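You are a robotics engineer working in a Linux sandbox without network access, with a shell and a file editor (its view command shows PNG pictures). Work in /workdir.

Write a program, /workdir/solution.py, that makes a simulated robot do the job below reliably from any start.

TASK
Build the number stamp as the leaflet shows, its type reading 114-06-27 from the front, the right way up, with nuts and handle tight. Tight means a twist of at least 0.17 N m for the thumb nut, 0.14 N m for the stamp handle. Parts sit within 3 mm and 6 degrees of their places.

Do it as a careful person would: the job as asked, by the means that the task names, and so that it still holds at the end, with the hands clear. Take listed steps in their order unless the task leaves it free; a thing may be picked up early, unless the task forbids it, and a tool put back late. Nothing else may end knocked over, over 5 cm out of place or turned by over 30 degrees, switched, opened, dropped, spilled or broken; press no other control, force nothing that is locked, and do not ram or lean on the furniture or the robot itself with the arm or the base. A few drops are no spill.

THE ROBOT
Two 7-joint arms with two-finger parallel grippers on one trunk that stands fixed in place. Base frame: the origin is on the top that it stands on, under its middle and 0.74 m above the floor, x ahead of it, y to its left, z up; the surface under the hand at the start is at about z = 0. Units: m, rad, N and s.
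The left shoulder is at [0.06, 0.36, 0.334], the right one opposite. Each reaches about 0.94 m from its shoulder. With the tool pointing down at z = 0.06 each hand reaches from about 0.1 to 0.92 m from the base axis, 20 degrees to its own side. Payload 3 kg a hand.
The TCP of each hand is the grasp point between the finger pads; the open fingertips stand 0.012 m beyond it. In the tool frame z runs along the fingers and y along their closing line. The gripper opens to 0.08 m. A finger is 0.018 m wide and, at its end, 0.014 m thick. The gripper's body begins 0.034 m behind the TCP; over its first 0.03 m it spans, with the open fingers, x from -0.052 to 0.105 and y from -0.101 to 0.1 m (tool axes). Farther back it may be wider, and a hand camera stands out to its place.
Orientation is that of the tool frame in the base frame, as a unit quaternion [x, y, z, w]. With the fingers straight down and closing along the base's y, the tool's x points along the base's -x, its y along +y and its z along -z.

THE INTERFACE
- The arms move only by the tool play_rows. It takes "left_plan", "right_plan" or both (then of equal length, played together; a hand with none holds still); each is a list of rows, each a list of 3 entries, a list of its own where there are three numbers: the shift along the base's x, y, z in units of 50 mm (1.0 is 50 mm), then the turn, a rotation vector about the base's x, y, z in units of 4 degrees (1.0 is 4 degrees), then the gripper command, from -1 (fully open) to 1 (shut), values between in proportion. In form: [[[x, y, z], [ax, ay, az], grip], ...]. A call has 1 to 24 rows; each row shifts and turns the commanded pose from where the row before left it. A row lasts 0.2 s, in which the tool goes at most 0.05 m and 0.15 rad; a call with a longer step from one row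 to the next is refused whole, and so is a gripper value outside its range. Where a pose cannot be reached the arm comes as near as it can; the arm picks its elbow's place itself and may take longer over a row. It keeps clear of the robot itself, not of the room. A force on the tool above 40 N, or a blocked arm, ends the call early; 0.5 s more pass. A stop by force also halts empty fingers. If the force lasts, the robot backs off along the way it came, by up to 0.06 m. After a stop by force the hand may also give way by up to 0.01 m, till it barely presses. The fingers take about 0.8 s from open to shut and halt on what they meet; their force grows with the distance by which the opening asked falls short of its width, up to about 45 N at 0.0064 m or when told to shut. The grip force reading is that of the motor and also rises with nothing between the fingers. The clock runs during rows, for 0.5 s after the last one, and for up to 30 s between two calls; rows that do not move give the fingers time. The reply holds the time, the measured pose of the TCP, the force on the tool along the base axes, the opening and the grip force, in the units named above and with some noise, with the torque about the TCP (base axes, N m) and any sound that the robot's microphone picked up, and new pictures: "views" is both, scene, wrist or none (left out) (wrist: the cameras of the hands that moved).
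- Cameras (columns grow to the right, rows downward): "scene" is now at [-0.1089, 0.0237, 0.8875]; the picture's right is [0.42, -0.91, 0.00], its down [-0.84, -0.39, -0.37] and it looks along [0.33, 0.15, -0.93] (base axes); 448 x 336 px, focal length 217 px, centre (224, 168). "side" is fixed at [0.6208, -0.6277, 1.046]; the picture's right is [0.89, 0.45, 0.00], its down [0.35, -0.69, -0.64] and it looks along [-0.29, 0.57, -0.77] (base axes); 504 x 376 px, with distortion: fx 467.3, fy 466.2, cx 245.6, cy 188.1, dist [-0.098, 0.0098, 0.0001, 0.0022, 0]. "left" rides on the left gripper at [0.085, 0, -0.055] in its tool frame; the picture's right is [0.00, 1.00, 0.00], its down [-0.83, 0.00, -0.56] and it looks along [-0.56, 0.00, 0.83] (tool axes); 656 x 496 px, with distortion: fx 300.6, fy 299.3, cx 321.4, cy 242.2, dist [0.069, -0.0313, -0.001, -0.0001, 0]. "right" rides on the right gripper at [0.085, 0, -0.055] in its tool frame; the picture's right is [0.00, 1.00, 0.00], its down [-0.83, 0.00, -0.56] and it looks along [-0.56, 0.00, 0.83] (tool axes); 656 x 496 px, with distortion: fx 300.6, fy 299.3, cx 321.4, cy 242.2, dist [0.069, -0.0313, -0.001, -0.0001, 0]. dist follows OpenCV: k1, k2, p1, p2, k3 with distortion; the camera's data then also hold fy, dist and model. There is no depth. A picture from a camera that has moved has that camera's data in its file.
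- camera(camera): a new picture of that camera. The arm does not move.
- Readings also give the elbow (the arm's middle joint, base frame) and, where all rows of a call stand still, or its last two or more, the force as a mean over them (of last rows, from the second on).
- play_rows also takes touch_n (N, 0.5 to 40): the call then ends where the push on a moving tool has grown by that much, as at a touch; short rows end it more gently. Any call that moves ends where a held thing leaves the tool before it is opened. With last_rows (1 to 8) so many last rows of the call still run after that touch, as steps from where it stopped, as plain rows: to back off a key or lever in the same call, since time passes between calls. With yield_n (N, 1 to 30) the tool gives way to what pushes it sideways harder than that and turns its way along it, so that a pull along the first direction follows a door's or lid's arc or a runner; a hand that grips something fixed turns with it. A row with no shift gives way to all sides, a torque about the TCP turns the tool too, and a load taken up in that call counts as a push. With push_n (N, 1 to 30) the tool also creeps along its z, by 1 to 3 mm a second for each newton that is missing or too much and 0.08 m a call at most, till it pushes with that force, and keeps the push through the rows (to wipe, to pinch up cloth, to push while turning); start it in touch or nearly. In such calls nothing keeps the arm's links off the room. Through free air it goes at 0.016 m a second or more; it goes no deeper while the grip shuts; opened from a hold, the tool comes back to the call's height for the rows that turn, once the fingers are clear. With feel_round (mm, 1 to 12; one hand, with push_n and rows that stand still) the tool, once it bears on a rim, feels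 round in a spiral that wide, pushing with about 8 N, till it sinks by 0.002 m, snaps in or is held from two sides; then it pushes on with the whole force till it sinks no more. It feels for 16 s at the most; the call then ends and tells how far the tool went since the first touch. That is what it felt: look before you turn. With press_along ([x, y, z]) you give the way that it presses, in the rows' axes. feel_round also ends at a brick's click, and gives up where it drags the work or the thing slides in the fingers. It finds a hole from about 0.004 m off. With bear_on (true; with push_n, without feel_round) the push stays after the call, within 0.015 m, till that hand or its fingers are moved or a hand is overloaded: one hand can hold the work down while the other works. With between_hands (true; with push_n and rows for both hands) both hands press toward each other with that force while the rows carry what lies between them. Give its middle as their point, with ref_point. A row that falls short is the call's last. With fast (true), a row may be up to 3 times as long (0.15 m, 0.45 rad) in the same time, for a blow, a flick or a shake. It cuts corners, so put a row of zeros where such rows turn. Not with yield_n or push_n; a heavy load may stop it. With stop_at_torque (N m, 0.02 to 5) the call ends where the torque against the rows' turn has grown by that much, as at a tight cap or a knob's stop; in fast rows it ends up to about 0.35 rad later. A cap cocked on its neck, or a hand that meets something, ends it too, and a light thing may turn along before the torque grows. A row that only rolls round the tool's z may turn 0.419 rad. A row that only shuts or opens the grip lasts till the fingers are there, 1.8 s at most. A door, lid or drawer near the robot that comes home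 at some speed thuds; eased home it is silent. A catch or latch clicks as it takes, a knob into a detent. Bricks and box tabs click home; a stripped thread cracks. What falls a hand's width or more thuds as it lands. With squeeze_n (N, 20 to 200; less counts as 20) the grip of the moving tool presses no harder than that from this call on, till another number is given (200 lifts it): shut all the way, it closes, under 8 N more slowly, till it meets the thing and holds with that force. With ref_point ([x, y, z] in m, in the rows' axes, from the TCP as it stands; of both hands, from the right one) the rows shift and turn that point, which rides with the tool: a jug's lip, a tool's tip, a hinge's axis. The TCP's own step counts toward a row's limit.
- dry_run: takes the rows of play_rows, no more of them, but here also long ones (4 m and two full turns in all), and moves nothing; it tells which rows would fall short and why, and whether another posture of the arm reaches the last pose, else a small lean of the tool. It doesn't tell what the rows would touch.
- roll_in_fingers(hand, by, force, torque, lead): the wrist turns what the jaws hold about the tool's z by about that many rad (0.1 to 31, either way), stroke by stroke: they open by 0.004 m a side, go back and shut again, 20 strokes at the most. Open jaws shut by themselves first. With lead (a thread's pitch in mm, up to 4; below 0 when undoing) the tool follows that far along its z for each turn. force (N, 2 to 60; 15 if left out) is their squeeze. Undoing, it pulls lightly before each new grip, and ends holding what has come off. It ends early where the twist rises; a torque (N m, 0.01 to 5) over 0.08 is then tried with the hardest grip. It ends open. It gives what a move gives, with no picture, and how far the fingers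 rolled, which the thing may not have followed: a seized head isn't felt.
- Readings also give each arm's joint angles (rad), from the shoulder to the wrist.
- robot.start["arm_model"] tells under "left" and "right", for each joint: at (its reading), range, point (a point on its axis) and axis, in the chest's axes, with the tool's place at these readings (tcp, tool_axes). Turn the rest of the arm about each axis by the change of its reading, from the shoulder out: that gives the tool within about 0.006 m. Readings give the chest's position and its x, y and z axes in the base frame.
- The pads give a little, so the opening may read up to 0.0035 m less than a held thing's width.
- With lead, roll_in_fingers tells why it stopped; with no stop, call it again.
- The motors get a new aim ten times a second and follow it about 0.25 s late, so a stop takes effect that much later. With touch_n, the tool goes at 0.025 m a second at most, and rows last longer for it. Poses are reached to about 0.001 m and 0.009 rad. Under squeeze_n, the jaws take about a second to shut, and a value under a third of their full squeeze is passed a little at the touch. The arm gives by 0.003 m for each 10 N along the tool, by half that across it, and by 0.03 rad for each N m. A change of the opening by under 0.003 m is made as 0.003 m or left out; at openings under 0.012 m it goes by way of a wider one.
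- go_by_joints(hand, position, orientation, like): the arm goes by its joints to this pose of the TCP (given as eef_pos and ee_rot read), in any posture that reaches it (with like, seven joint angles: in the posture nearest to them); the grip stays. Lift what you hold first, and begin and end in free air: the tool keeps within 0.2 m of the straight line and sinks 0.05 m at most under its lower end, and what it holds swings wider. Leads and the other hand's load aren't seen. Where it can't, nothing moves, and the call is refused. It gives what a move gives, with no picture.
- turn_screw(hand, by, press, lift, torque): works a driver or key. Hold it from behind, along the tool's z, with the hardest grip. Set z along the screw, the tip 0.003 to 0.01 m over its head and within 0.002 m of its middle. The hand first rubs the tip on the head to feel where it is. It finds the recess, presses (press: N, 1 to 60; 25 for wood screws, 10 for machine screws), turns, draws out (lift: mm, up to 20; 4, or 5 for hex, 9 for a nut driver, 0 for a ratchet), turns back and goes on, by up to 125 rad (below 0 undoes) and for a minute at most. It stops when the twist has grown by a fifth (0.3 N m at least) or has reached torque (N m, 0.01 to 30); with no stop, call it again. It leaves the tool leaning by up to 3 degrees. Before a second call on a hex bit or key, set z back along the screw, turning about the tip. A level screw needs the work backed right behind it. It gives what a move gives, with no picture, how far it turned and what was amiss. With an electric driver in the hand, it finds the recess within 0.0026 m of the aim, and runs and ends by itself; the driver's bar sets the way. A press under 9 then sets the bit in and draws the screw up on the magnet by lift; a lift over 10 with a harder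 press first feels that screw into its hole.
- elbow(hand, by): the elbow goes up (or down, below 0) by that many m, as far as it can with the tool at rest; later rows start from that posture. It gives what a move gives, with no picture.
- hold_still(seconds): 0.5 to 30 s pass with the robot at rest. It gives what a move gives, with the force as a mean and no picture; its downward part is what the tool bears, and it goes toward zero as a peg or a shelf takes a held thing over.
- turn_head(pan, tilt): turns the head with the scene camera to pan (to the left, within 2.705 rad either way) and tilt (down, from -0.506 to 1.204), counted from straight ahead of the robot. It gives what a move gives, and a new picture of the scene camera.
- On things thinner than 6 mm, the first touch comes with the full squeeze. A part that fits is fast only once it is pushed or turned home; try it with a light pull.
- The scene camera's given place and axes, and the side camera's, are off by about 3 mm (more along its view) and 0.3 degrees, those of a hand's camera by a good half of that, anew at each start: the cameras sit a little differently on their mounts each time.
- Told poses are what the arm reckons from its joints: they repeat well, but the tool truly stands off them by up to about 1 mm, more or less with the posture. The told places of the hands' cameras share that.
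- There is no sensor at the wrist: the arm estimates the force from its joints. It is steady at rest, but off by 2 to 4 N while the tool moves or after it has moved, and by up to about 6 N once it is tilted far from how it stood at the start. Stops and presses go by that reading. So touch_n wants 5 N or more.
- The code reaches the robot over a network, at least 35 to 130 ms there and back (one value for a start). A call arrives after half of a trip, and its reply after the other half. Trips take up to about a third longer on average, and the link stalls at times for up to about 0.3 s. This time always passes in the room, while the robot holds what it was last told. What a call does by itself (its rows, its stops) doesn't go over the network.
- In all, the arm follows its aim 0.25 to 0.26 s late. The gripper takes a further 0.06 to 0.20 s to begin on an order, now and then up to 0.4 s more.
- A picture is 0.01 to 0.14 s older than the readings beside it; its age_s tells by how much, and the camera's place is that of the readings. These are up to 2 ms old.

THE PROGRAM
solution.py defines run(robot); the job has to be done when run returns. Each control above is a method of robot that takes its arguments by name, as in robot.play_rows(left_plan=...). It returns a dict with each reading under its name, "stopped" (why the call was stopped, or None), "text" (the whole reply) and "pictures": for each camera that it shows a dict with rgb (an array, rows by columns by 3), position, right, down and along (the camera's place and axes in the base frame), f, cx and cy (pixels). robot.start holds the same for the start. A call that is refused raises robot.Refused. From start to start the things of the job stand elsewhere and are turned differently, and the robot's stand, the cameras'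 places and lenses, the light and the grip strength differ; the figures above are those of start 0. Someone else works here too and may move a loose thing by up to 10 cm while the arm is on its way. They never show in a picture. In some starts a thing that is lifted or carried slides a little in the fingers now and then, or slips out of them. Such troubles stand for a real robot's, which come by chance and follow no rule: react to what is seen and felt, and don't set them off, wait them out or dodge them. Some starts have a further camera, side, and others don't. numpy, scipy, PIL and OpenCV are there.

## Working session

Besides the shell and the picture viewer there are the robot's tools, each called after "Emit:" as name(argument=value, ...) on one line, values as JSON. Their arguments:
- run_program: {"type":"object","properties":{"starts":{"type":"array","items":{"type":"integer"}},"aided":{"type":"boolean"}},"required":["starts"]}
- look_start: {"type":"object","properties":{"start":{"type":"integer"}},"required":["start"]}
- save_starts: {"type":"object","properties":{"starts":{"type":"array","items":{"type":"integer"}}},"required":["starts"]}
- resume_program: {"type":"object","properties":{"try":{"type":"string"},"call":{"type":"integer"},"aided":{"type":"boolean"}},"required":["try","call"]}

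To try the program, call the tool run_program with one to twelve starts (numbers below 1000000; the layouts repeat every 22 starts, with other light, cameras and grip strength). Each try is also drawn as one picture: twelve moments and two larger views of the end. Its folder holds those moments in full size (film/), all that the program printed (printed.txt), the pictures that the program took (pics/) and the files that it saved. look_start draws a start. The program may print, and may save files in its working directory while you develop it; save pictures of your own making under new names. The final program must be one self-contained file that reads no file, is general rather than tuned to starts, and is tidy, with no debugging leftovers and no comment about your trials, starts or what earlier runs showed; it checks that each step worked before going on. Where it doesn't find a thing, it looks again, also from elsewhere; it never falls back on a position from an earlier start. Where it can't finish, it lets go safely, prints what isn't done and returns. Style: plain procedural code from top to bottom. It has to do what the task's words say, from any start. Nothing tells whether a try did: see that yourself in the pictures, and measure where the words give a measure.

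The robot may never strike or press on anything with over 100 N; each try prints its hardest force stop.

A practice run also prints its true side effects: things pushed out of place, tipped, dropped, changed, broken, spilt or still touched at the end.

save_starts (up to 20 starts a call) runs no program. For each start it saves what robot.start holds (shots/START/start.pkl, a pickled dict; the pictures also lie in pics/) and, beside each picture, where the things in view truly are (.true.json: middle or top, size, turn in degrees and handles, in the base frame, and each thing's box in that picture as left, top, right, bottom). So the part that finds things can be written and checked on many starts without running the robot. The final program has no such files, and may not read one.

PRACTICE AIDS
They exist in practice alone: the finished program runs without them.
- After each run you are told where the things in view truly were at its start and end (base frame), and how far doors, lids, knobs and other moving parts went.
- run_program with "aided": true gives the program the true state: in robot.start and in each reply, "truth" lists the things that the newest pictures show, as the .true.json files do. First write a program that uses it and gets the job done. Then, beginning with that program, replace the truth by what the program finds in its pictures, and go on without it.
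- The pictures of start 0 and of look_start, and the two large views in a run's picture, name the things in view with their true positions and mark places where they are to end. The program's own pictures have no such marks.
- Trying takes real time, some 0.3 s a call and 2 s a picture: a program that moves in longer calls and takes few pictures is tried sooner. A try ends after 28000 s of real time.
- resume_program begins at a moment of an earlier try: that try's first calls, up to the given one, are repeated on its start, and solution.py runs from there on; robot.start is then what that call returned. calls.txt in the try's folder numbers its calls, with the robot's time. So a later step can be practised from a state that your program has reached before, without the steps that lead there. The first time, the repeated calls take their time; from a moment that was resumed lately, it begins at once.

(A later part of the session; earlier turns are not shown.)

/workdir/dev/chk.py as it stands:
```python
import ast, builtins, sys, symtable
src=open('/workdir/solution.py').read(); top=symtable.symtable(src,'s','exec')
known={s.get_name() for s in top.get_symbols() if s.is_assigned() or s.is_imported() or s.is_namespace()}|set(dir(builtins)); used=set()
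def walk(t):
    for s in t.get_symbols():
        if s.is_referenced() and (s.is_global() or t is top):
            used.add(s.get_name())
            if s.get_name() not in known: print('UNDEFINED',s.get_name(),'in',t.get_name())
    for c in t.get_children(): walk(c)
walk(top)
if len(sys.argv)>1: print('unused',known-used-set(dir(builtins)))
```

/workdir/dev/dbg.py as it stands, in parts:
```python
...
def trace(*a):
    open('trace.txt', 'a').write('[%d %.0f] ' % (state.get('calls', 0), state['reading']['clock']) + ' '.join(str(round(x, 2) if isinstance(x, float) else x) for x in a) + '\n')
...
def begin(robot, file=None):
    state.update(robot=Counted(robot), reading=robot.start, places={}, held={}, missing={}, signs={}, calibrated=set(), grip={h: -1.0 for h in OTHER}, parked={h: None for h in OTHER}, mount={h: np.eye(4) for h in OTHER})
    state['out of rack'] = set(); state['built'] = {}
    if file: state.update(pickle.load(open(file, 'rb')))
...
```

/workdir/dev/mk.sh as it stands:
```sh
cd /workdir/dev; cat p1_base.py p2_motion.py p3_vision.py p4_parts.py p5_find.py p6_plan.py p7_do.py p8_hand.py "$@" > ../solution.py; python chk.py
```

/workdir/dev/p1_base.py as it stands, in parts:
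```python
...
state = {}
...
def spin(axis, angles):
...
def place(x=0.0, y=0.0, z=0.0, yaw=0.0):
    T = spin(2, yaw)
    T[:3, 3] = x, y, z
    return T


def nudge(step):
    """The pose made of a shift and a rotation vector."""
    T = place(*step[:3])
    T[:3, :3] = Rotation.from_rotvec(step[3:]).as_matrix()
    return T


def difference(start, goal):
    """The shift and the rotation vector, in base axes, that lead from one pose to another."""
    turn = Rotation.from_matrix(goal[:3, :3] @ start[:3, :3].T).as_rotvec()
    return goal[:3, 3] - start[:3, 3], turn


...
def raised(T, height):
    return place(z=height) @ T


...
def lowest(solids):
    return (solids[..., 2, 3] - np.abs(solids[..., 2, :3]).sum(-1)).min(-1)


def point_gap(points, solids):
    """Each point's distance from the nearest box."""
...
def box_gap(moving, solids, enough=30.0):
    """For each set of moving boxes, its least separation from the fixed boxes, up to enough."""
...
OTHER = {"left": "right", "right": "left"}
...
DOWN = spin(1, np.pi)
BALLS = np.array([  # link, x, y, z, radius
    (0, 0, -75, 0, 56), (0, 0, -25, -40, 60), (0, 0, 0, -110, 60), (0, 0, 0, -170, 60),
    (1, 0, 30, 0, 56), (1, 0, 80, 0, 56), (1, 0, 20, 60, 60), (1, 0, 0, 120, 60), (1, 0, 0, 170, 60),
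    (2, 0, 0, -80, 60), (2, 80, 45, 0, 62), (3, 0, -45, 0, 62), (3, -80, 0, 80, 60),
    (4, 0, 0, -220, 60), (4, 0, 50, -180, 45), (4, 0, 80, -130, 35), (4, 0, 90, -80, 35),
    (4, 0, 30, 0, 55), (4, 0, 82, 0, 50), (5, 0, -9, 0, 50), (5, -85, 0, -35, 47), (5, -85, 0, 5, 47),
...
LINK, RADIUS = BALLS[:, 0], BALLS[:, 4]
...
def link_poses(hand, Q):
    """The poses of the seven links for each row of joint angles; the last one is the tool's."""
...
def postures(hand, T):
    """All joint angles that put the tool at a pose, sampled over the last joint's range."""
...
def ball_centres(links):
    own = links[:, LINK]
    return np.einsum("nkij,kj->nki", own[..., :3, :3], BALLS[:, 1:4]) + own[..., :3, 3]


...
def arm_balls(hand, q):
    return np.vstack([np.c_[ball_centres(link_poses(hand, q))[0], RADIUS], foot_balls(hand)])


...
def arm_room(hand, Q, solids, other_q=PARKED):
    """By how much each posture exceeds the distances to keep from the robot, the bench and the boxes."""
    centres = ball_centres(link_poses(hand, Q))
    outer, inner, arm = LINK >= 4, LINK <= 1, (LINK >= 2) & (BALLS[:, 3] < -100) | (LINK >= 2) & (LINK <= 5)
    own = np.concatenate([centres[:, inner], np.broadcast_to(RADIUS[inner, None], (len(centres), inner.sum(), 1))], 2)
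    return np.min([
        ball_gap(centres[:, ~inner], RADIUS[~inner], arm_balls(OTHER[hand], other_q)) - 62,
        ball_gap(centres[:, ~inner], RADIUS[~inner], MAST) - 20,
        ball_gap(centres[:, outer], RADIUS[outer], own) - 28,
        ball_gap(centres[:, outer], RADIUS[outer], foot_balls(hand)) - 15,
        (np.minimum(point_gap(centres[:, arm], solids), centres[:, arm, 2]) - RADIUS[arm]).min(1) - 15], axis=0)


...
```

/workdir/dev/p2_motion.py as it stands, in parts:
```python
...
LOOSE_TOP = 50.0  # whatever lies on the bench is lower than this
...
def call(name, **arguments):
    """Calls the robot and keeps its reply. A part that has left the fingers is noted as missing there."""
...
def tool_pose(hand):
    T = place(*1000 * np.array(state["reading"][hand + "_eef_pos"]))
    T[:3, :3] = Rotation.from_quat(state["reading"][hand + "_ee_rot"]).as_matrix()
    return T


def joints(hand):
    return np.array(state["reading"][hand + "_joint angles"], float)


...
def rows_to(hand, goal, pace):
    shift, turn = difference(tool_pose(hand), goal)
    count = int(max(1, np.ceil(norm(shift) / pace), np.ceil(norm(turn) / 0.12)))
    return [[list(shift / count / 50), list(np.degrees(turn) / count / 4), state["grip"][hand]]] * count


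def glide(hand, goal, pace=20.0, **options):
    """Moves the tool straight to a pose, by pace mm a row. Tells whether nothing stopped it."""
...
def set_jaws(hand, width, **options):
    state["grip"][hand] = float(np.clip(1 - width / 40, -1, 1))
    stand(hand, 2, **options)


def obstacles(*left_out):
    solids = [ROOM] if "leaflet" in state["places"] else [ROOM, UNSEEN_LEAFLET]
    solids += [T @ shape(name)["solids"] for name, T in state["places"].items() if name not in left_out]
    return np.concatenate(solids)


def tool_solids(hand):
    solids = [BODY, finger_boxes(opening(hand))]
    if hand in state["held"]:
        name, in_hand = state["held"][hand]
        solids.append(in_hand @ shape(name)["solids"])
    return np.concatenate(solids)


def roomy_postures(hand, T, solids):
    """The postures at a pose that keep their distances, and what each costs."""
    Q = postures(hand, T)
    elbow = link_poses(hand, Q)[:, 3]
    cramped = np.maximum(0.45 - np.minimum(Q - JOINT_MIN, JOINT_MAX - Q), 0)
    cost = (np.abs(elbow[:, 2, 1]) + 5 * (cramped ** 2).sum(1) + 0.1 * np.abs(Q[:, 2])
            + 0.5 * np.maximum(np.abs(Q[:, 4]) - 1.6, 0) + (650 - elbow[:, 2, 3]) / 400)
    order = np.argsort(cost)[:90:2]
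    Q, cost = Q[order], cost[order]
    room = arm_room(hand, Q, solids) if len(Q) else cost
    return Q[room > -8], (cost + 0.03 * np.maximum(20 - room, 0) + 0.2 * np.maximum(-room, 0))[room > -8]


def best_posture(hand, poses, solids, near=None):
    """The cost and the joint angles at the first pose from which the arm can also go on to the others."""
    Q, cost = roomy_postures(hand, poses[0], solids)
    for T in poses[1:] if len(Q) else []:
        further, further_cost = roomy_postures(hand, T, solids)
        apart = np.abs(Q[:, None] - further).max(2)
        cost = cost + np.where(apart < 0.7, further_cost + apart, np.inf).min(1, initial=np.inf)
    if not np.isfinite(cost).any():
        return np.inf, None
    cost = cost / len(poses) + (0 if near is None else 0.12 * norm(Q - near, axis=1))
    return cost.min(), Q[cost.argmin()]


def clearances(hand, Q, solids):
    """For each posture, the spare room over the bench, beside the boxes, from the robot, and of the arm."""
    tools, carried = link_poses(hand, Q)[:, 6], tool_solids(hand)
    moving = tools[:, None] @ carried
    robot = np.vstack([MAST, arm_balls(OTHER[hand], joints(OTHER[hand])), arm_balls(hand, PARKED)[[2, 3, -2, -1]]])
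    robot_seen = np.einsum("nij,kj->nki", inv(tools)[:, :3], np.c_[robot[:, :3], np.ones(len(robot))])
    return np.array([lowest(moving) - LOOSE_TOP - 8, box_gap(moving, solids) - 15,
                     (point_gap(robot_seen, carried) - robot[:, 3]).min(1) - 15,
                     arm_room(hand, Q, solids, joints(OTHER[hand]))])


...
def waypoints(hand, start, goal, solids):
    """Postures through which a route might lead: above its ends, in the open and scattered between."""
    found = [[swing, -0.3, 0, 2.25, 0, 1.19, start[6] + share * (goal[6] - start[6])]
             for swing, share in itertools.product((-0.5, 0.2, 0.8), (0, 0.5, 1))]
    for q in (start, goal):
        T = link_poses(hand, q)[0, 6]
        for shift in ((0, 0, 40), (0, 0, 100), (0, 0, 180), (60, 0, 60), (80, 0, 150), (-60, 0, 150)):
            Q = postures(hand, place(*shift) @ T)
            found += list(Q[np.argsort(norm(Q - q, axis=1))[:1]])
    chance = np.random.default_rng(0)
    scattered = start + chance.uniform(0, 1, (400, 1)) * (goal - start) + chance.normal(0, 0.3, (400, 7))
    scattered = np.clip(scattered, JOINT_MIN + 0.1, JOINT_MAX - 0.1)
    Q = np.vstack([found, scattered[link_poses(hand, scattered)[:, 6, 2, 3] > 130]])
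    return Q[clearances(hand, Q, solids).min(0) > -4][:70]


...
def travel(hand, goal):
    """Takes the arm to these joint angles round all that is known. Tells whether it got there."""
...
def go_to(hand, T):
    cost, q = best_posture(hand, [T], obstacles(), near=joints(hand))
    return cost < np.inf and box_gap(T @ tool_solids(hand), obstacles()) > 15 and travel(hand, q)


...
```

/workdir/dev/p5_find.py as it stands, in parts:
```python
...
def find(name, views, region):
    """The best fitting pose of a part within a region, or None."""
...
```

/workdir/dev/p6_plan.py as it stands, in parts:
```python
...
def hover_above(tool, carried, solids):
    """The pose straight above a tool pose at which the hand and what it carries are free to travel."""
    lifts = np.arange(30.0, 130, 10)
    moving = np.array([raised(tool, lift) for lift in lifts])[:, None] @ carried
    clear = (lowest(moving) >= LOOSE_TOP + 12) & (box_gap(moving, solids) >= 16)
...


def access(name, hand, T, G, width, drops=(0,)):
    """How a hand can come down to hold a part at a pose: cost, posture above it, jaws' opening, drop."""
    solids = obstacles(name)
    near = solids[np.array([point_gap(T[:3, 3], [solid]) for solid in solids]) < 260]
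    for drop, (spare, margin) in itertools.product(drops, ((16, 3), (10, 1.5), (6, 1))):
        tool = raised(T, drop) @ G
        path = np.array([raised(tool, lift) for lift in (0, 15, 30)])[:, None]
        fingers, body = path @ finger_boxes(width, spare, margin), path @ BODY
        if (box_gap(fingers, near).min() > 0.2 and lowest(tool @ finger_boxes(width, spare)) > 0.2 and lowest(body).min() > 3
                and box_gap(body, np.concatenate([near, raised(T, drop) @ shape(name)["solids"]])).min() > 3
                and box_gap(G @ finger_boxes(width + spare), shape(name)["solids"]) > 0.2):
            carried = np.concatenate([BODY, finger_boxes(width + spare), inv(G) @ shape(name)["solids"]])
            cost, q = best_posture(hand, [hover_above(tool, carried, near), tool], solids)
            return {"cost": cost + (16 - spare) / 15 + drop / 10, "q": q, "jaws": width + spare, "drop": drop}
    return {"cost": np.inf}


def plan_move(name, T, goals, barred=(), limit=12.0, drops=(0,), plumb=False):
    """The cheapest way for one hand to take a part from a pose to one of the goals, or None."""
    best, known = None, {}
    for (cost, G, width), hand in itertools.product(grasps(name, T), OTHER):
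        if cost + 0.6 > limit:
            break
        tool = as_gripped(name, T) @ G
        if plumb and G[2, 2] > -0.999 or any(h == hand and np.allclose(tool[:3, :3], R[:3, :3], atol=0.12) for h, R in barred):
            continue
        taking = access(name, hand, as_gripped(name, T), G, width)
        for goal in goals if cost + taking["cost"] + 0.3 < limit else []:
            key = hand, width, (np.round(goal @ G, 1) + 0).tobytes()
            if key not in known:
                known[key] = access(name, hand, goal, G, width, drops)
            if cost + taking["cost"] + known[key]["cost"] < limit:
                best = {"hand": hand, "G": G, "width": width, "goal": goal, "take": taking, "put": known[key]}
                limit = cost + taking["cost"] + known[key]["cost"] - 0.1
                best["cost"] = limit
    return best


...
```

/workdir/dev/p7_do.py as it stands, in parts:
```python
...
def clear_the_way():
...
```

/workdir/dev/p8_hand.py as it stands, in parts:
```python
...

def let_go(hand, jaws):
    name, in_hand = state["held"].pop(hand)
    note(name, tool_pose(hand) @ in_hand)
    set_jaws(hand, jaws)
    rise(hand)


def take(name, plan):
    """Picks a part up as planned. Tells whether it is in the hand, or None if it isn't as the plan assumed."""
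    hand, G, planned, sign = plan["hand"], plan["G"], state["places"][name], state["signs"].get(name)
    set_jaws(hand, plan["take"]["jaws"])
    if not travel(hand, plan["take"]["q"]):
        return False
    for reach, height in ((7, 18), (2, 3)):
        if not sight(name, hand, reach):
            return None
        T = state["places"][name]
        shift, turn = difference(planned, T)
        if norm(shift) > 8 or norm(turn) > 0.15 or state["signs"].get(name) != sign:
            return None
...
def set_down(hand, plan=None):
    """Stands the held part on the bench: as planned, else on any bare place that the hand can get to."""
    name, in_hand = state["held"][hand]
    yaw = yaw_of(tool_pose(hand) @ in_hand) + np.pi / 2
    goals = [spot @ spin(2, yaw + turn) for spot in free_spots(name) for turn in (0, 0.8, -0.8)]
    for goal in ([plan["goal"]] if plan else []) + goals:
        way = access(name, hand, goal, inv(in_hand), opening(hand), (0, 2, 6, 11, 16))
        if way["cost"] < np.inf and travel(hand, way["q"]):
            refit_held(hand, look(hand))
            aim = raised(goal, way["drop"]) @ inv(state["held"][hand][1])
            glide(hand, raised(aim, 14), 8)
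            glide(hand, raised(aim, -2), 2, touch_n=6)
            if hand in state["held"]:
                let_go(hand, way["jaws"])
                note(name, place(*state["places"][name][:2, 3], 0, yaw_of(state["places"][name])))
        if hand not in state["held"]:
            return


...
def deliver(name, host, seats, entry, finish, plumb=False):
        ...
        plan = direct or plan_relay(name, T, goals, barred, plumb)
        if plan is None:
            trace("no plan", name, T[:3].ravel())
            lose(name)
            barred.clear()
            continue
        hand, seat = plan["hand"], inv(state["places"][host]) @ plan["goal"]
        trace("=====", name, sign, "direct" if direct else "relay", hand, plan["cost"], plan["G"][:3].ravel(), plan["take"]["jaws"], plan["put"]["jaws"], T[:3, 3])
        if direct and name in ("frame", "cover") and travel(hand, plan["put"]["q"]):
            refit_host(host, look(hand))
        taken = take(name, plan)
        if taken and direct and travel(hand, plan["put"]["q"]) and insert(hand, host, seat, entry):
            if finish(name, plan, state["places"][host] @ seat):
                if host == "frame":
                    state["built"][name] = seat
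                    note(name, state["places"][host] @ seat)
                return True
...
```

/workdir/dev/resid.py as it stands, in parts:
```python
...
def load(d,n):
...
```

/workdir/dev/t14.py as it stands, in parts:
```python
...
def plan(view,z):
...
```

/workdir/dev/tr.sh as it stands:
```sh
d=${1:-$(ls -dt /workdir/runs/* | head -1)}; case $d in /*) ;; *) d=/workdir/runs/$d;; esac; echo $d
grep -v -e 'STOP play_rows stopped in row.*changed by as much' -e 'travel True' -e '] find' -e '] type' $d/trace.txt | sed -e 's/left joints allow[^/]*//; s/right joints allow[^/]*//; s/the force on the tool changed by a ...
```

```bash
cd /workdir/dev; cat > t34.py <<'E'
from lib import *
L=pickle.load(open('/workdir/runs/006_start20/log.pkl','rb'))
for e in L:
    h=e['h']; q=np.array(e['ql'] if h=='left' else e['qr']); qo=np.array(e['qr'] if h=='left' else e['ql'])
    if 'other arm' not in e['dry'] and 'itself' not in e['dry'] and h=='left': continue
    C=ball_centres(link_poses(h,q))[0]; T=link_poses(h,q)[0,6]
    if h=='left': O=arm_balls('right',qo); m=LINK>=2
    else: O=arm_balls('right',q)[np.r_[LINK<=1,True,True]]; m=LINK>=4
    g=norm(C[m][:,None]-O[:,:3],axis=2)-RADIUS[m][:,None]-O[:,3]; i,j=np.unravel_index(g.argmin(),g.shape)
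    print(h[0],T[:3,3].round(),'x',T[:3,0].round(1),'z',T[:3,2].round(1),'gap %.0f'%g.min(),BALLS[m][i],O[j].round(),e['dry'][e['dry'].find('(')+8:][:38])
E
python t34.py | cut -c1-190
```

```text
l [ 260. -251.   49.] x [-1. -0.  0.] z [-0.  0. -1.] gap 61 [  6  82   0 -60  30] [  60. -360.   50.   80.] the arm would meet the other arm; shor
l [ 225. -270.   65.] x [-0.9  0.   0.4] z [-0.4 -0.2 -0.9] gap 68 [  6  82   0 -60  30] [  60. -360.  164.   60.]  the arm would meet the other arm; sho
l [ 262. -249.   50.] x [-0.7 -0.7 -0. ] z [ 0.  0. -1.] gap 55 [  6  82   0 -60  30] [  60. -360.   50.   80.] the arm would meet the other arm; shor
l [ 219. -274.   65.] x [-0.6 -0.7  0.5] z [-0.4 -0.2 -0.9] gap 53 [  6  82   0 -60  30] [  60. -360.  164.   60.]  the arm would meet the other arm; sho
l [ 305. -226.   53.] x [-0.1 -1.   0.1] z [-0.1 -0.1 -1. ] gap 86 [ 5  0 -9  0 50] [ 100. -290.  334.   56.] the arm would meet the other arm; shor
l [ 231. -267.   65.] x [ 0.1 -1.   0.2] z [-0.4 -0.2 -0.9] gap 74 [  6   0  38 -10  22] [  60. -360.   50.   80.]  the arm would meet the other arm; sho
l [ 262. -249.   49.] x [-0.7  0.7  0. ] z [-0.  0. -1.] gap 60 [  6   0 -75 -60  30] [  60. -360.   50.   80.] the arm would meet the other arm; shor
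l [ 225. -270.   65.] x [-0.7  0.7  0.1] z [-0.4 -0.2 -0.9] gap 64 [  6   0 -38 -10  22] [  60. -360.   50.   80.]  the arm would meet the other arm; sho
l [ 269. -245.   50.] x [-0.  1.  0.] z [ 0.  0. -1.] gap 72 [ 5  0 -9  0 50] [ 100. -290.  334.   56.] the arm would meet the other arm; shor
l [ 225. -271.   66.] x [-0.   1.  -0.2] z [-0.4 -0.2 -0.9] gap 67 [  6   0 -38 -10  22] [  60. -360.   50.   80.]  the arm would meet the other arm; sho
l [ 161. -202.   65.] x [-1.   0.1  0.3] z [-0.3 -0.4 -0.9] gap 68 [  6   0 -38 -10  22] [  60. -360.   50.   80.]  the arm would meet the other arm; sho
l [ 162. -202.   66.] x [-0.6 -0.6  0.5] z [-0.3 -0.4 -0.9] gap 57 [  6  82   0 -60  30] [  60. -360.  164.   60.]  the arm would meet the other arm; sho
l [ 161. -203.   64.] x [ 0.1 -0.9  0.4] z [-0.3 -0.4 -0.9] gap 71 [  6  82   0 -60  30] [  60. -360.  164.   60.]  the arm would meet the other arm; sho
l [ 162. -203.   65.] x [-0.7  0.7 -0.1] z [-0.3 -0.4 -0.9] gap 63 [  6   0 -38 -10  22] [  60. -360.   50.   80.]  the arm would meet the other arm; sho
l [ 160. -204.   50.] x [-0.  1.  0.] z [ 0.  0. -1.] gap 11 [  5 -85   0 -35  47] [ 100. -291.  334.   56.]  the arm would meet the other arm; sho
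l [ 160. -202.   64.] x [-0.1  0.9 -0.4] z [-0.3 -0.4 -0.9] gap 78 [  6   0 -38 -10  22] [  60. -360.   50.   80.]  the arm would meet the other arm; sho
l [ 242. -229.  109.] x [-0.9  0.4 -0.1] z [-0.  -0.2 -1. ] gap 69 [  5 -85   0   5  47] [ 100. -291.  334.   56.] the arm would meet the other arm; shor
l [ 224. -270.  135.] x [-0.9  0.1  0.4] z [-0.4 -0.2 -0.9] gap 54 [  6  82   0 -60  30] [ 100. -291.  334.   56.]  the arm would meet the other arm; sho
l [ 283. -238.  121.] x [-0.7 -0.7  0. ] z [-0. -0. -1.] gap 80 [ 5  0 -9  0 50] [ 100. -291.  334.   56.] the arm would meet the other arm; shor
l [ 225. -270.  136.] x [-0.6 -0.7  0.5] z [-0.4 -0.2 -0.9] gap 60 [  6  82   0 -60  30] [  60. -360.  224.   60.]  the arm would meet the other arm; sho
l [ 307. -225.  123.] x [-0.1 -1.   0.1] z [-0.1 -0.1 -1. ] gap 80 [ 5  0 -9  0 50] [ 100. -291.  334.   56.] the arm would meet the other arm; shor
l [ 225. -270.  135.] x [ 0.1 -1.   0.2] z [-0.4 -0.2 -0.9] gap 52 [   6    0   65 -105   36] [ 100. -291.  334.   56.]  the arm would meet the other arm; sho
l [ 291. -234.  120.] x [-0.7  0.7 -0. ] z [ 0. -0. -1.] gap 81 [ 5  0 -9  0 50] [ 100. -291.  334.   56.] the arm would meet the other arm; shor
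l [ 224. -271.  135.] x [-0.7  0.7  0.1] z [-0.4 -0.2 -0.9] gap 57 [   6    0  -65 -105   36] [ 100. -291.  334.   56.]  the arm would meet the other arm; sho
l [ 291. -235.  120.] x [-0.  1. -0.] z [-0. -0. -1.] gap 81 [ 5  0 -9  0 50] [ 100. -291.  334.   56.] the arm would meet the other arm; shor
l [ 223. -271.  135.] x [-0.1  1.  -0.2] z [-0.4 -0.2 -0.9] gap 51 [   6    0  -65 -105   36] [ 100. -291.  334.   56.]  the arm would meet the other arm; sho
l [ 167. -194.  119.] x [-1.  0.  0.] z [-0.  0. -1.] gap 17 [  5 -85   0   5  47] [ 100. -291.  334.   56.]  the arm would meet the other arm; sho
l [ 164. -199.  134.] x [-1.   0.1  0.3] z [-0.3 -0.4 -0.9] gap 53 [   6    0  -65 -105   36] [ 100. -291.  334.   56.]  the arm would meet the other arm; sho
l [ 167. -194.  119.] x [-0.7 -0.7 -0. ] z [-0.  0. -1.] gap 16 [  5 -85   0   5  47] [ 100. -291.  334.   56.]  the arm would meet the other arm; sho
l [ 163. -200.  135.] x [-0.6 -0.6  0.5] z [-0.3 -0.4 -0.9] gap 43 [  6  82   0 -60  30] [ 100. -291.  334.   56.]  the arm would meet the other arm; sho
l [ 165. -199.  135.] x [ 0.1 -0.9  0.4] z [-0.3 -0.4 -0.9] gap 61 [  6  82   0 -60  30] [ 100. -291.  334.   56.]  the arm would meet the other arm; sho
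l [ 167. -195.  120.] x [-0.7  0.7 -0. ] z [ 0. -0. -1.] gap 16 [  5 -85   0   5  47] [ 100. -291.  334.   56.]  the arm would meet the other arm; sho
l [ 164. -201.  135.] x [-0.7  0.7 -0.1] z [-0.3 -0.4 -0.9] gap 38 [   6    0  -65 -105   36] [ 100. -291.  334.   56.]  the arm would meet the other arm; sho
l [ 170. -190.  120.] x [-0.  1. -0.] z [-0. -0. -1.] gap 23 [  5 -85   0   5  47] [  99. -290.  334.   56.]  the arm would meet the other arm; sho
l [ 165. -199.  134.] x [-0.1  0.9 -0.4] z [-0.3 -0.4 -0.9] gap 74 [   6    0  -65 -105   36] [  99. -290.  334.   56.]  the arm would meet the other arm; sho
r [ 226. -221.   50.] x [-0.8 -0.6 -0. ] z [ 0.  0. -1.] gap 37 [  6  82   0 -60  30] [  60. -360.   50.   80.]  the arm would meet the robot's body; 
r [ 205. -238.   65.] x [-0.7 -0.6  0.3] z [-0.2 -0.2 -1. ] gap 28 [ 5  0 -9  0 50] [  82. -283.  334.   56.]  joint 4 at its end (1 is at the shoul
r [ 205. -238.   70.] x [-0.7 -0.6  0.3] z [-0.2 -0.2 -1. ] gap 28 [ 5  0 -9  0 50] [  82. -283.  334.   56.]  joint 4 at its end (1 is at the shoul
r [ 236. -211.   51.] x [-0.1 -1.  -0. ] z [ 0. -0. -1.] gap 29 [ 5  0 -9  0 50] [  99. -290.  334.   56.] joint 4 at its end (1 is at the should
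r [ 204. -237.   65.] x [-0.  -1.   0.2] z [-0.2 -0.2 -1. ] gap 28 [ 5  0 -9  0 50] [  82. -283.  334.   56.]  joint 4 at its end (1 is at the shoul
r [ 205. -237.   69.] x [-0.  -1.   0.2] z [-0.2 -0.2 -1. ] gap 28 [ 5  0 -9  0 50] [  82. -283.  334.   56.] joint 4 at its end (1 is at the should
r [ 232. -216.   50.] x [ 0.6 -0.8 -0. ] z [-0.  0. -1.] gap 37 [ 5  0 -9  0 50] [ 120. -308.  334.   56.] joint 4 at its end (1 is at the should
r [ 205. -239.   65.] x [ 0.6 -0.8  0. ] z [-0.2 -0.2 -1. ] gap 28 [ 5  0 -9  0 50] [  83. -283.  334.   56.]  joint 4 at its end (1 is at the shoul
r [ 205. -237.   70.] x [ 0.6 -0.8  0. ] z [-0.2 -0.2 -1. ] gap 28 [ 5  0 -9  0 50] [  81. -283.  334.   56.]  joint 4 at its end (1 is at the shoul
r [ 237. -210.   51.] x [-1.   0.1  0. ] z [-0.  0. -1.] gap 29 [ 5  0 -9  0 50] [  96. -289.  334.   56.] joint 4 at its end (1 is at the should
r [ 203. -237.   65.] x [-1.   0.1  0.2] z [-0.2 -0.2 -1. ] gap 28 [ 5  0 -9  0 50] [  82. -283.  334.   56.]  joint 4 at its end (1 is at the shoul
r [ 204. -238.   69.] x [-1.   0.1  0.2] z [-0.2 -0.2 -1. ] gap 27 [ 5  0 -9  0 50] [  81. -283.  334.   56.]  joint 4 at its end (1 is at the shoul
r [ 236. -211.   50.] x [-0.6  0.8  0. ] z [-0.  0. -1.] gap 29 [ 5  0 -9  0 50] [  98. -289.  334.   56.] joint 4 at its end (1 is at the should
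r [ 204. -237.   65.] x [-0.6  0.8 -0. ] z [-0.2 -0.2 -1. ] gap 28 [ 5  0 -9  0 50] [  82. -283.  334.   56.]  joint 4 at its end (1 is at the shoul
r [ 204. -237.   71.] x [-0.6  0.8  0. ] z [-0.2 -0.2 -1. ] gap 28 [ 5  0 -9  0 50] [  81. -283.  334.   56.] joint 4 at its end (1 is at the should
r [ 258. -278.   61.] x [-0.9  0.5  0. ] z [-0.1 -0.1 -1. ] gap 28 [ 5  0 -9  0 50] [ 105. -294.  334.   56.] joint 4 at its end (1 is at the should
r [ 267. -304.   58.] x [-0.9  0.5  0. ] z [-0.1 -0.1 -1. ] gap 28 [ 5  0 -9  0 50] [ 113. -300.  334.   56.] joint 4 at its end (1 is at the should
r [ 272. -313.   61.] x [-0.9  0.5  0. ] z [-0.1 -0.1 -1. ] gap 28 [ 5  0 -9  0 50] [ 115. -301.  334.   56.] joint 4 at its end (1 is at the should
r [ 274. -320.   63.] x [-0.9  0.4  0. ] z [-0.1 -0.1 -1. ] gap 28 [ 5  0 -9  0 50] [ 116. -303.  334.   56.] joint 4 at its end (1 is at the should
r [ 274. -322.   61.] x [-0.9  0.4  0. ] z [-0.1 -0.1 -1. ] gap 28 [ 5  0 -9  0 50] [ 117. -304.  334.   56.] joint 4 at its end (1 is at the should
r [ 274. -325.   62.] x [-0.9  0.4  0. ] z [-0.1 -0.1 -1. ] gap 27 [ 5  0 -9  0 50] [ 117. -304.  334.   56.] joint 4 at its end (1 is at the should
r [ 274. -327.   61.] x [-0.9  0.4  0.1] z [-0.1 -0.1 -1. ] gap 29 [ 5  0 -9  0 50] [ 118. -304.  334.   56.] joint 4 at its end (1 is at the should
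r [ 274. -327.   60.] x [-0.9  0.4  0.1] z [-0.1 -0.1 -1. ] gap 29 [ 5  0 -9  0 50] [ 118. -305.  334.   56.] joint 4 at its end (1 is at the should
r [ 274. -327.   61.] x [-0.9  0.4  0.1] z [-0.1 -0.1 -1. ] gap 29 [ 5  0 -9  0 50] [ 118. -305.  334.   56.] joint 4 at its end (1 is at the should
r [ 273. -328.   61.] x [-0.9  0.4  0.1] z [-0.1 -0.1 -1. ] gap 28 [ 5  0 -9  0 50] [ 118. -305.  334.   56.] joint 4 at its end (1 is at the should
r [ 272. -329.   58.] x [-0.9  0.4  0.1] z [-0.1 -0.1 -1. ] gap 30 [ 5  0 -9  0 50] [ 118. -305.  334.   56.] joint 4 at its end (1 is at the should
r [ 271. -329.   59.] x [-0.9  0.4  0.1] z [-0.1 -0.1 -1. ] gap 29 [ 5  0 -9  0 50] [ 118. -305.  334.   56.] joint 4 at its end (1 is at the should
r [ 270. -329.   58.] x [-0.9  0.4  0.1] z [-0.1 -0.1 -1. ] gap 30 [ 5  0 -9  0 50] [ 118. -305.  334.   56.] joint 4 at its end (1 is at the should
r [ 270. -329.   58.] x [-0.9  0.4  0.1] z [-0.1 -0.1 -1. ] gap 30 [ 5  0 -9  0 50] [ 118. -305.  334.   56.] joint 4 at its end (1 is at the should
r [ 270. -329.   58.] x [-0.9  0.4  0.1] z [-0.1 -0.1 -1. ] gap 30 [ 5  0 -9  0 50] [ 118. -305.  334.   56.] joint 4 at its end (1 is at the should
```

```bash
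cd /workdir/dev; cat > x9.py <<'E'

def gaps(hand):
    C = ball_centres(link_poses(hand, joints(hand)))[0]; O = arm_balls(OTHER[hand], joints(OTHER[hand])); m = LINK >= 2
    g = norm(C[m][:, None] - O[:, :3], axis=2) - RADIUS[m][:, None] - O[:, 3]; i, j = np.unravel_index(g.argmin(), g.shape)
    return '%.0f' % g.min(), BALLS[m][i], j
def run(robot):
    begin(robot); state['places'] = pickle.load(open('/tmp/places3.pkl', 'rb'))[0] if os.path.exists('/tmp/places3.pkl') else PL; clear_the_way()
    F = state['places']['frame']; hand = 'left'; set_jaws(hand, 30)
    for yaw, tilt in ((90, 20), (90, 30), (90, 40), (270, 20), (270, 30), (270, 40), (90, -20), (90, -30), (270, -20), (270, -30)):
        T = F @ place(100, 0, 31, np.radians(yaw)) @ spin(1, np.radians(tilt)) @ DOWN
        if T[1, 2] > 0: continue
        far = place(90, 110, 70) @ T
        Q = postures(hand, raised(T, 50)); room = arm_room(hand, Q, obstacles()); 
        cost, q = best_posture(hand, [far], obstacles())
        ok = q is not None and travel(hand, q)
        trace('---', yaw, tilt, T[:3, 0].round(1), T[:3, 2].round(1), ok, room.max() if len(Q) else None)
        if not ok: continue
        for goal in (raised(T, 50), raised(T, 5)):
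            t = state['robot'].dry_run(**{hand + '_plan': rows_to(hand, goal, 15.0)[:24]})['text']
            glide(hand, goal, 15); trace(t[:170], '|', difference(goal, tool_pose(hand))[0].round(), joints(hand).round(1), gaps(hand))
        glide(hand, raised(tool_pose(hand), 50)); glide(hand, far)
        q = Q[room.argmax()]; H = raised(T, 50)
        try:
            call("go_by_joints", hand=hand, position=list(H[:3, 3] / 1000), like=list(q), orientation=list(Rotation.from_matrix(H[:3, :3]).as_quat())); trace('joints ok', joints(hand).round(1), gaps(hand)); glide(hand, far)
        except robot.Refused as e: trace('refused', str(e)[-50:])
E
python - <<'E' >> x9.py
import pickle
P=pickle.load(open('/tmp/places3.pkl','rb'))[0]
print('PL = {k: np.array(v) for k, v in %r.items()}' % {k:v.round(3).tolist() for k,v in P.items()})
E
sh mk.sh p9_job.py dbg.py x9.py
```

```text
(no output)
```

Emit:
run_program(starts=[3], aided=true)

```text
start 3: the program ran to its end; ended at 101 s after 55 calls; force stops 0; side effects: none; picture: runs/022_start3/film.png
truly, at the start (base frame, m): stamp frame middle [0.047, -0.24, 0.023], turned -3.0 degrees; number type middle [0.271, 0.293, 0.023], turned -103.0 degrees; number type middle [0.315, 0.236, 0.023], turned -103.0 degrees; number type middle [0.196, 0.216, 0.023], turned -103.0 degrees; dash type middle [0.336, 0.325, 0.023], turned -103.0 degrees; number type middle [0.227, 0.351, 0.023], turned -103.0 degrees; number type middle [0.25, 0.204, 0.023], turned -103.0 degrees; dash type middle [0.206, 0.261, 0.023], turned -103.0 degrees; number type middle [0.326, 0.28, 0.023], turned -103.0 degrees; number type middle [0.282, 0.338, 0.023], turned -103.0 degrees; stamp cover middle [0.259, -0.261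, 0.017], turned 106.0 degrees; thumb nut middle [0.379, -0.067, 0.008], turned -56.0 degrees; thumb nut middle [0.491, -0.163, 0.008], turned 29.0 degrees; stamp handle middle [0.354, -0.451, 0.018], turned -135.0 degrees; stamp leaflet middle [0.56, 0.113, 0.133], turned -102.0 degrees; spare type middle [0.305, 0.191, 0.023], turned -103.0 degrees
truly, at the end (base frame, m): stamp frame middle [0.047, -0.24, 0.023], turned -3.0 degrees; number type middle [0.271, 0.293, 0.023], turned -103.0 degrees; number type middle [0.315, 0.236, 0.023], turned -103.0 degrees; number type middle [0.196, 0.216, 0.023], turned -103.0 degrees; dash type middle [0.336, 0.325, 0.023], turned -103.0 degrees; number type middle [0.227, 0.351, 0.023], turned -103.0 degrees; number type middle [0.25, 0.204, 0.023], turned -103.0 degrees; dash type middle [0.206, 0.261, 0.023], turned -103.0 degrees; number type middle [0.326, 0.28, 0.023], turned -103.0 degrees; number type middle [0.282, 0.338, 0.023], turned -103.0 degrees; stamp cover middle [0.259, -0.261, 0.017], turned 106.0 degrees; thumb nut middle [0.379, -0.067, 0.008], turned -56.0 degrees; thumb nut middle [0.491, -0.163, 0.008], turned 29.0 degrees; stamp handle middle [0.354, -0.451, 0.018], turned -135.0 degrees; cover rest middle [0.239, -0.325, 0.006], turned -82.0 degrees; spare type middle [0.305, 0.191, 0.023], turned -103.0 degrees
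```

```bash
cd /workdir/dev; sh tr.sh | grep -v 'refused [lr]' | cut -c1-280 | head -70
```

```text
/workdir/runs/022_start3
[11 19] --- 90 20 [-0. -0.9 0.3] [-0. -0.3 -0.9] True -46.03
[13 21] left hand would fall short: row 9, 10 (row 9: the arm would meet the other arm; short by 0.014 m and 0.0 rad; another posture of the arm reaches the last pose) | [18. 22. 4.] [1.8 0.5 -0.3 2.2 1.1 0.2 2.1] ('44', array([6, 82, 0, -60, 30]), np.int64(3))
[15 22] left hand would fall short: row 2, 3, 4 (row 2: the arm would meet the robot's body; short by 0.01 m and 0.0 rad; no clear posture reaches the last pose from here; it doe | [13. 15. 33.] [1.8 0.6 -0.3 2.2 1.1 0.2 2.] ('36', array([6, 82, 0, -60, 30]), np.int64(3))
[18 32] joints ok [1. 0.6 0.4 2.2 -0.6 0.1 -2.9] ('17', array([6, 82, 0, -60, 30]), np.int64(3))
[20 40] --- 90 30 [-0. -0.9 0.5] [-0. -0.5 -0.9] True -34.94
[22 44] left hand would fall short: row 10 (row 10: the arm would meet the other arm; short by 0.014 m and 0.0 rad; another posture of the arm reaches the last pose) | [9. 11. 2.] [1.1 0.6 0.5 1.9 2.2 -0.2 0.7] ('7', array([5, 0, -9, 0, 50]), np.int64(5))
[24 45] left hand would fall short: row 3, 4 (row 3: the arm would meet the robot's body; short by 0.012 m and 0.0 rad; no clear posture reaches the last pose from here; it does | [5. 6. 25.] [1.2 0.7 0.4 1.9 2.2 -0.2 0.7] ('11', array([5, 0, -9, 0, 50]), np.int64(5))
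[25 45] STOP play_rows stopped in row 2 (left hand): the arm was blocked (arm near the other arm); the commanded pose is now the measured one
[27 54] joints ok [1.2 0.6 0.1 2.3 -0.5 -0.2 -3.] ('27', array([6, 82, 0, -60, 30]), np.int64(3))
[29 62] --- 90 40 [-0. -0.8 0.6] [-0. -0.6 -0.8] True -21.77
[31 65] every row is in reach | [1. -0. 0.] [1.4 0.6 0. 2. 2.5 0.1 0.6] ('28', array([5, 0, -9, 0, 50]), np.int64(5))
[33 66] every row is in reach | [-1. 0. -0.] [1.5 0.7 -0. 1.9 2.6 0.2 0.5] ('37', array([6, 0, 38, -10, 22]), np.int64(31))
[35 70] refused it found no way there; nothing moved
[36 73] --- 270 -20 [0. 0.9 -0.3] [-0. -0.3 -0.9] True -22.49
[38 76] every row is in reach | [-0. -1. 0.] [1.6 0.5 -0.1 2.2 0.8 0.1 -0.8] ('39', array([6, 0, -38, -10, 22]), np.int64(31))
[40 77] every row is in reach | [1. -0. 1.] [1.5 0.6 -0. 2.1 0.9 0. -0.9] ('33', array([6, 0, -38, -10, 22]), np.int64(31))
[42 80] refused it found no way there; nothing moved
[43 82] --- 270 -30 [0. 0.9 -0.5] [-0. -0.5 -0.9] True -21.26
[45 86] left hand would fall short: row 10 (row 10: the arm would meet the other arm; short by 0.014 m and 0.0 rad; another posture of the arm reaches the last pose) | [9. 11. 2.] [1.1 0.7 0.5 1.9 2.2 -0.2 -2.4] ('7', array([5, 0, -9, 0, 50]), np.int64(5))
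[47 87] every row is in reach | [-0. -1. 1.] [1.3 0.7 0.3 1.8 2.2 -0.1 -2.4] ('16', array([5, 0, -9, 0, 50]), np.int64(5))
[50 99] joints ok [1.3 0.6 -0. 1.9 -2. -0.2 1.7] ('40', array([6, 0, -38, -10, 22]), np.int64(31))
```

```bash
cd /workdir/dev; python - <<'E'
s=open('p1_base.py').read()
s=s.replace("arm_balls(OTHER[hand], other_q)) - 62","arm_balls(OTHER[hand], other_q)) - 42")
open('p1_base.py','w').write(s)
s=open('p2_motion.py').read()
s=s.replace("0.03 * np.maximum(20 - room, 0) + 0.2 * np.maximum(-room, 0)","0.03 * np.maximum(25 - room, 0) + 0.2 * np.maximum(-room, 0)")
a=s.index('def best_posture'); b=s.index('def clearances')
s=s[:a]+'''def postures_over(hand, hover, T, solids):
    """The roomy postures at a hovering pose from which the arm can also come down to a pose, with their costs."""
    Q, cost = roomy_postures(hand, hover, solids)
    if len(Q):
        lower, lower_cost = roomy_postures(hand, T, solids)
        apart = np.abs(Q[:, None] - lower).max(2)
        cost = (cost + np.where(apart < 0.7, lower_cost + apart, np.inf).min(1, initial=np.inf)) / 2
    return Q[cost < np.inf], cost[cost < np.inf]


def detour(Q, q):
    """What it costs to go from one posture to another."""
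    return ((Q - q) ** 2) @ [0.06, 0.06, 0.06, 0.06, 0.1, 0.1, 0.01]


'''+s[b:]
s=s.replace('''    cost, q = best_posture(hand, [T], obstacles(), near=joints(hand))
    return cost < np.inf and box_gap(T @ tool_solids(hand), obstacles()) > 15 and travel(hand, q)''','''    Q, cost = roomy_postures(hand, T, obstacles())
    if not len(Q) or box_gap(T @ tool_solids(hand), obstacles()) < 15:
        return False
    return travel(hand, Q[np.argmin(cost + detour(Q, joints(hand)) / 2)])''')
s=s.replace('''    return np.array([lowest(moving) - LOOSE_TOP - 8, box_gap(moving, solids) - 15,
                     (point_gap(robot_seen, carried) - robot[:, 3]).min(1) - 15,
                     arm_room(hand, Q, solids, joints(OTHER[hand]))])''','''    name, in_hand = state["held"].get(hand, (None, np.eye(4)))
    return np.array([lowest(moving) - LOOSE_TOP - 8, box_gap(moving, solids) - 15,
                     (point_gap(robot_seen, carried) - robot[:, 3]).min(1) - 15,
                     arm_room(hand, Q, solids, joints(OTHER[hand])),
                     ((tools @ in_hand)[:, 2, 2] - 0.93) * 200 * (name in ("frame", "cover"))])''')
s=s.replace('''"""For each posture, the spare room over the bench, beside the boxes, from the robot, and of the arm."""''','''"""For each posture, what is spare over the bench, beside the boxes, from the robot, for the arm and in a long part's tilt."""''')
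s=s.replace('''    chance = np.random.default_rng(0)
''','''    T = link_poses(hand, start)[0, 6]
    shift, turn = difference(T, link_poses(hand, goal)[0, 6])
    for share, way_round in itertools.product((0.25, 0.5, 0.75), (turn, turn - 2 * np.pi * turn / (norm(turn) + 1e-9))):
        Q = postures(hand, place(*T[:3, 3] + share * shift) @ nudge(np.r_[0, 0, 20, share * way_round]) @ place(*-T[:3, 3]) @ T)
        found += list(Q[np.argsort(norm(Q - start - share * (goal - start), axis=1))[:1]])
    chance = np.random.default_rng(0)
''')
open('p2_motion.py','w').write(s)

s=open('p6_plan.py').read()
s=s.replace('''            cost, q = best_posture(hand, [hover_above(tool, carried, near), tool], solids)
            return {"cost": cost + (16 - spare) / 15 + drop / 10, "q": q, "jaws": width + spare, "drop": drop}
''','''            Q, costs = postures_over(hand, hover_above(tool, carried, near), tool, solids)
            costs = costs + (16 - spare) / 15 + drop / 10
            return {"cost": costs.min(initial=np.inf), "Q": Q, "costs": costs, "jaws": width + spare, "drop": drop}
''')
s=s.replace("cost, posture above it, jaws' opening, drop","least cost, postures above it, jaws' opening, drop")
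a=s.index('            if cost + taking["cost"] + known[key]["cost"] < limit:'); b=s.index('    return best')
s=s[:a]+'''            putting = known[key]
            if cost + taking["cost"] + putting["cost"] < limit:
                totals = cost + taking["costs"][:, None] + putting["costs"] + detour(putting["Q"], taking["Q"][:, None])
                if totals.min() < limit:
                    limit = totals.min() - 0.1
                    best = {"hand": hand, "G": G, "width": width, "goal": goal, "take": taking, "put": putting,
                            "q": taking["Q"][totals.min(1).argmin()], "cost": limit}
'''+s[b:]
open('p6_plan.py','w').write(s)

s=open('p8_hand.py').read()
s=s.replace('travel(hand, plan["take"]["q"])','travel(hand, plan["q"])')
s=s.replace('travel(hand, plan["put"]["q"])','come_over(hand, plan["put"])').replace('travel(hand, way["q"])','come_over(hand, way)')
s=s.replace('''def let_go(''','''def come_over(hand, way):
    """Takes the arm to the handiest of the postures from which it can come down in a way that was planned."""
    return travel(hand, way["Q"][np.argmin(way["costs"] + detour(way["Q"], joints(hand)))])


def let_go(''')
open('p8_hand.py','w').write(s)
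E
sh mk.sh p9_job.py dbg.py x8.py;  (OMP_NUM_THREADS=1 python t30.py 3 2 & OMP_NUM_THREADS=1 python t30.py 8 0; wait)
```

```text
8 cz12 r0 p0 | fr r5.6 x-75 t10 j16/16 | co l0.9 x0 t0 j16/16 | nu r0.7 x0 t0 j16/16 | nu l0.5 x0 t0 j16/16 | hae l0.9 x0 t0 j16/16 16s
3 cz12 r-25 p-1 | fr l8.6 x-100 t20 j16/16 | ty2 RELAY r3.4 x0 t10 j16/16 | ty0 RELAY l4.9 x0 t10 j16/16 | ty4 r3.5 x0 t0 j16/10 | co RELAY l1.5 x-25 t0 j16/16 | nu r0.3 x0 t0 j16/16 | nu l1.3 x0 t0 j16/16 | hae r1.1 x0 t0 j16/16 27s
0 cz11 r1 p5 | fr r1.4 x0 t0 j16/16 | ty10 l4.1 x0 t10 j16/10 | ty3 l5.0 x0 t10 j16/10 | ty2 RELAY l4.5 x0 t10 j16/16 | ty0 l4.9 x0 t10 j16/10 | ty8 l3.4 x0 t0 j16/10 | ty9 l3.4 x0 t0 j16/10 | ty4 l3.5 x0 t0 j16/10 | co r0.6 x0 t0 j16/16 | nu r2.2 x0 t0 j16/16 | nu r0.4 x0 t0 j16/16 | hae r0.5 x0 t0 j16/16 31s
2 cz12 r0 p0 | fr l1.2 x25 t0 j16/16 | ty3 RELAY l5.0 x0 t10 j16/16 | ty2 RELAY l5.5 x0 t10 j16/16 | ty0 l4.7 x0 t10 j16/10 | co r0.6 x0 t0 j16/16 | nu r0.5 x0 t0 j16/16 | nu r0.6 x0 t0 j16/16 | hae l1.6 x0 t0 j16/16 25s
```

Emit:
run_program(starts=[3], aided=true)

```text
start 3: the program crashed; ended at 105 s after 72 calls; force stops 0; side effects: none; picture: runs/023_start3/film.png
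truly, at the start (base frame, m): stamp frame middle [0.047, -0.24, 0.023], turned -3.0 degrees; number type middle [0.271, 0.293, 0.023], turned -103.0 degrees; number type middle [0.315, 0.236, 0.023], turned -103.0 degrees; number type middle [0.196, 0.216, 0.023], turned -103.0 degrees; dash type middle [0.336, 0.325, 0.023], turned -103.0 degrees; number type middle [0.227, 0.351, 0.023], turned -103.0 degrees; number type middle [0.25, 0.204, 0.023], turned -103.0 degrees; dash type middle [0.206, 0.261, 0.023], turned -103.0 degrees; number type middle [0.326, 0.28, 0.023], turned -103.0 degrees; number type middle [0.282, 0.338, 0.023], turned -103.0 degrees; stamp cover middle [0.259, -0.261, 0.017], turned 106.0 degrees; thumb nut middle [0.379, -0.067, 0.008], turned -56.0 degrees; thumb nut middle [0.491, -0.163, 0.008], turned 29.0 degrees; stamp handle middle [0.354, -0.451, 0.018], turned -135.0 degrees; stamp leaflet middle [0.56, 0.113, 0.133], turned -102.0 degrees; spare type middle [0.305, 0.191, 0.023], turned -103.0 degrees
truly, at the end (base frame, m): stamp frame middle [0.339, -0.252, 0.027], turned 62.0 degrees; number type middle [0.271, 0.293, 0.023], turned -103.0 degrees; number type middle [0.315, 0.236, 0.023], turned -103.0 degrees; number type middle [0.196, 0.216, 0.023], turned -103.0 degrees; dash type middle [0.336, 0.325, 0.023], turned -103.0 degrees; number type middle [0.227, 0.351, 0.023], turned -103.0 degrees; number type middle [0.25, 0.204, 0.023], turned -103.0 degrees; dash type middle [0.206, 0.261, 0.023], turned -103.0 degrees; number type middle [0.326, 0.28, 0.023], turned -103.0 degrees; number type middle [0.282, 0.338, 0.023], turned -103.0 degrees; stamp cover middle [0.317, -0.345, 0.008], turned 105.0 degrees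; thumb nut middle [0.379, -0.067, 0.008], turned -56.0 degrees; thumb nut middle [0.491, -0.163, 0.008], turned 29.0 degrees; stamp handle middle [0.357, -0.462, 0.018], turned -143.0 degrees; cover rest middle [0.237, -0.359, 0.006], turned -87.0 degrees; stamp leaflet middle [0.56, 0.113, 0.133], turned -102.0 degrees
Traceback (most recent call last):
  File "solution.py", line 1507, in run
    assert deliver('frame', 'jig', [place(z=17)], 7, leave); checkpoint('frame')
           ~~~~~~~^^^^^^^^^^^^^^^^^^^^^^^^^^^^^^^^^^^^^^^^^
AssertionError
```

```bash
cd /workdir/dev; sh tr.sh | cut -c1-200 | head -150
```

```text
/workdir/runs/023_start3
[4 6] refused left [-0.07 -0.39 -0.01 2.45 -0. 1.09 -0.08] [0. -0.9 0. 1.9 0. 1.7 -0.3] [480. 395. 345.] [310. 360. 722.] it found no way there; nothing moved
[6 9] refused right [0.38 -0.2 0.13 2.26 0.03 1.08 0.49] [0. -0.9 0. 1.9 0. 1.7 -0.3] [480. -122. 345.] [310. -360. 722.] it found no way there; nothing moved
[15 20] mount left [-2.7 0.45 1.05] 0.9940282
[30 35] mount right [1.3 0.56 0.61] 0.9673086
[40 52] ===== frame None relay right 8.77 [0. 1. -0. 100. 0.94 -0. -0.34 0. -0.34 0. -0.94 31.35] 30.6 30.6 [45.94 -234.03 0.]
[41 64] refused left [-0.26 -0.35 -0.03 2.97 0.55 0.99 0.49] [0. -0.9 0. 1.9 0. 1.7 -0.3] [301. 362. 152.] [310. 360. 722.] it found no way there; nothing moved
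[46 74] colour frame 0.36
[48 76] colour frame 0.25
[50 78] at grasp [-0.47 -0.23 -0.15] [-0.04 0.03 0.05]
[54 82] refused right [0.66 0.24 0.63 2.79 2.69 -0.55 0.21] [0.53 0. 0.74 2.59 2.17 -0.48 -0.32] [147. -237. 97.] [298. -74. 191.] it found no way there; nothing moved
[58 88] slid? 0.07 0.22 [-4.15 -0.06 -2.28] 5.31
[58 88] HELD 19 frame true-believed [53.3 14. 23.1] tilt 20 believed 0.4 met 0.07
[62 94] ===== frame None direct right 1.26 [-1. 0. 0. 0. 0. 1. 0. 0. -0. 0. -1. 19.5] 48 48 [379.45 -260.74 0.]
[68 105] colour frame 0.13
```

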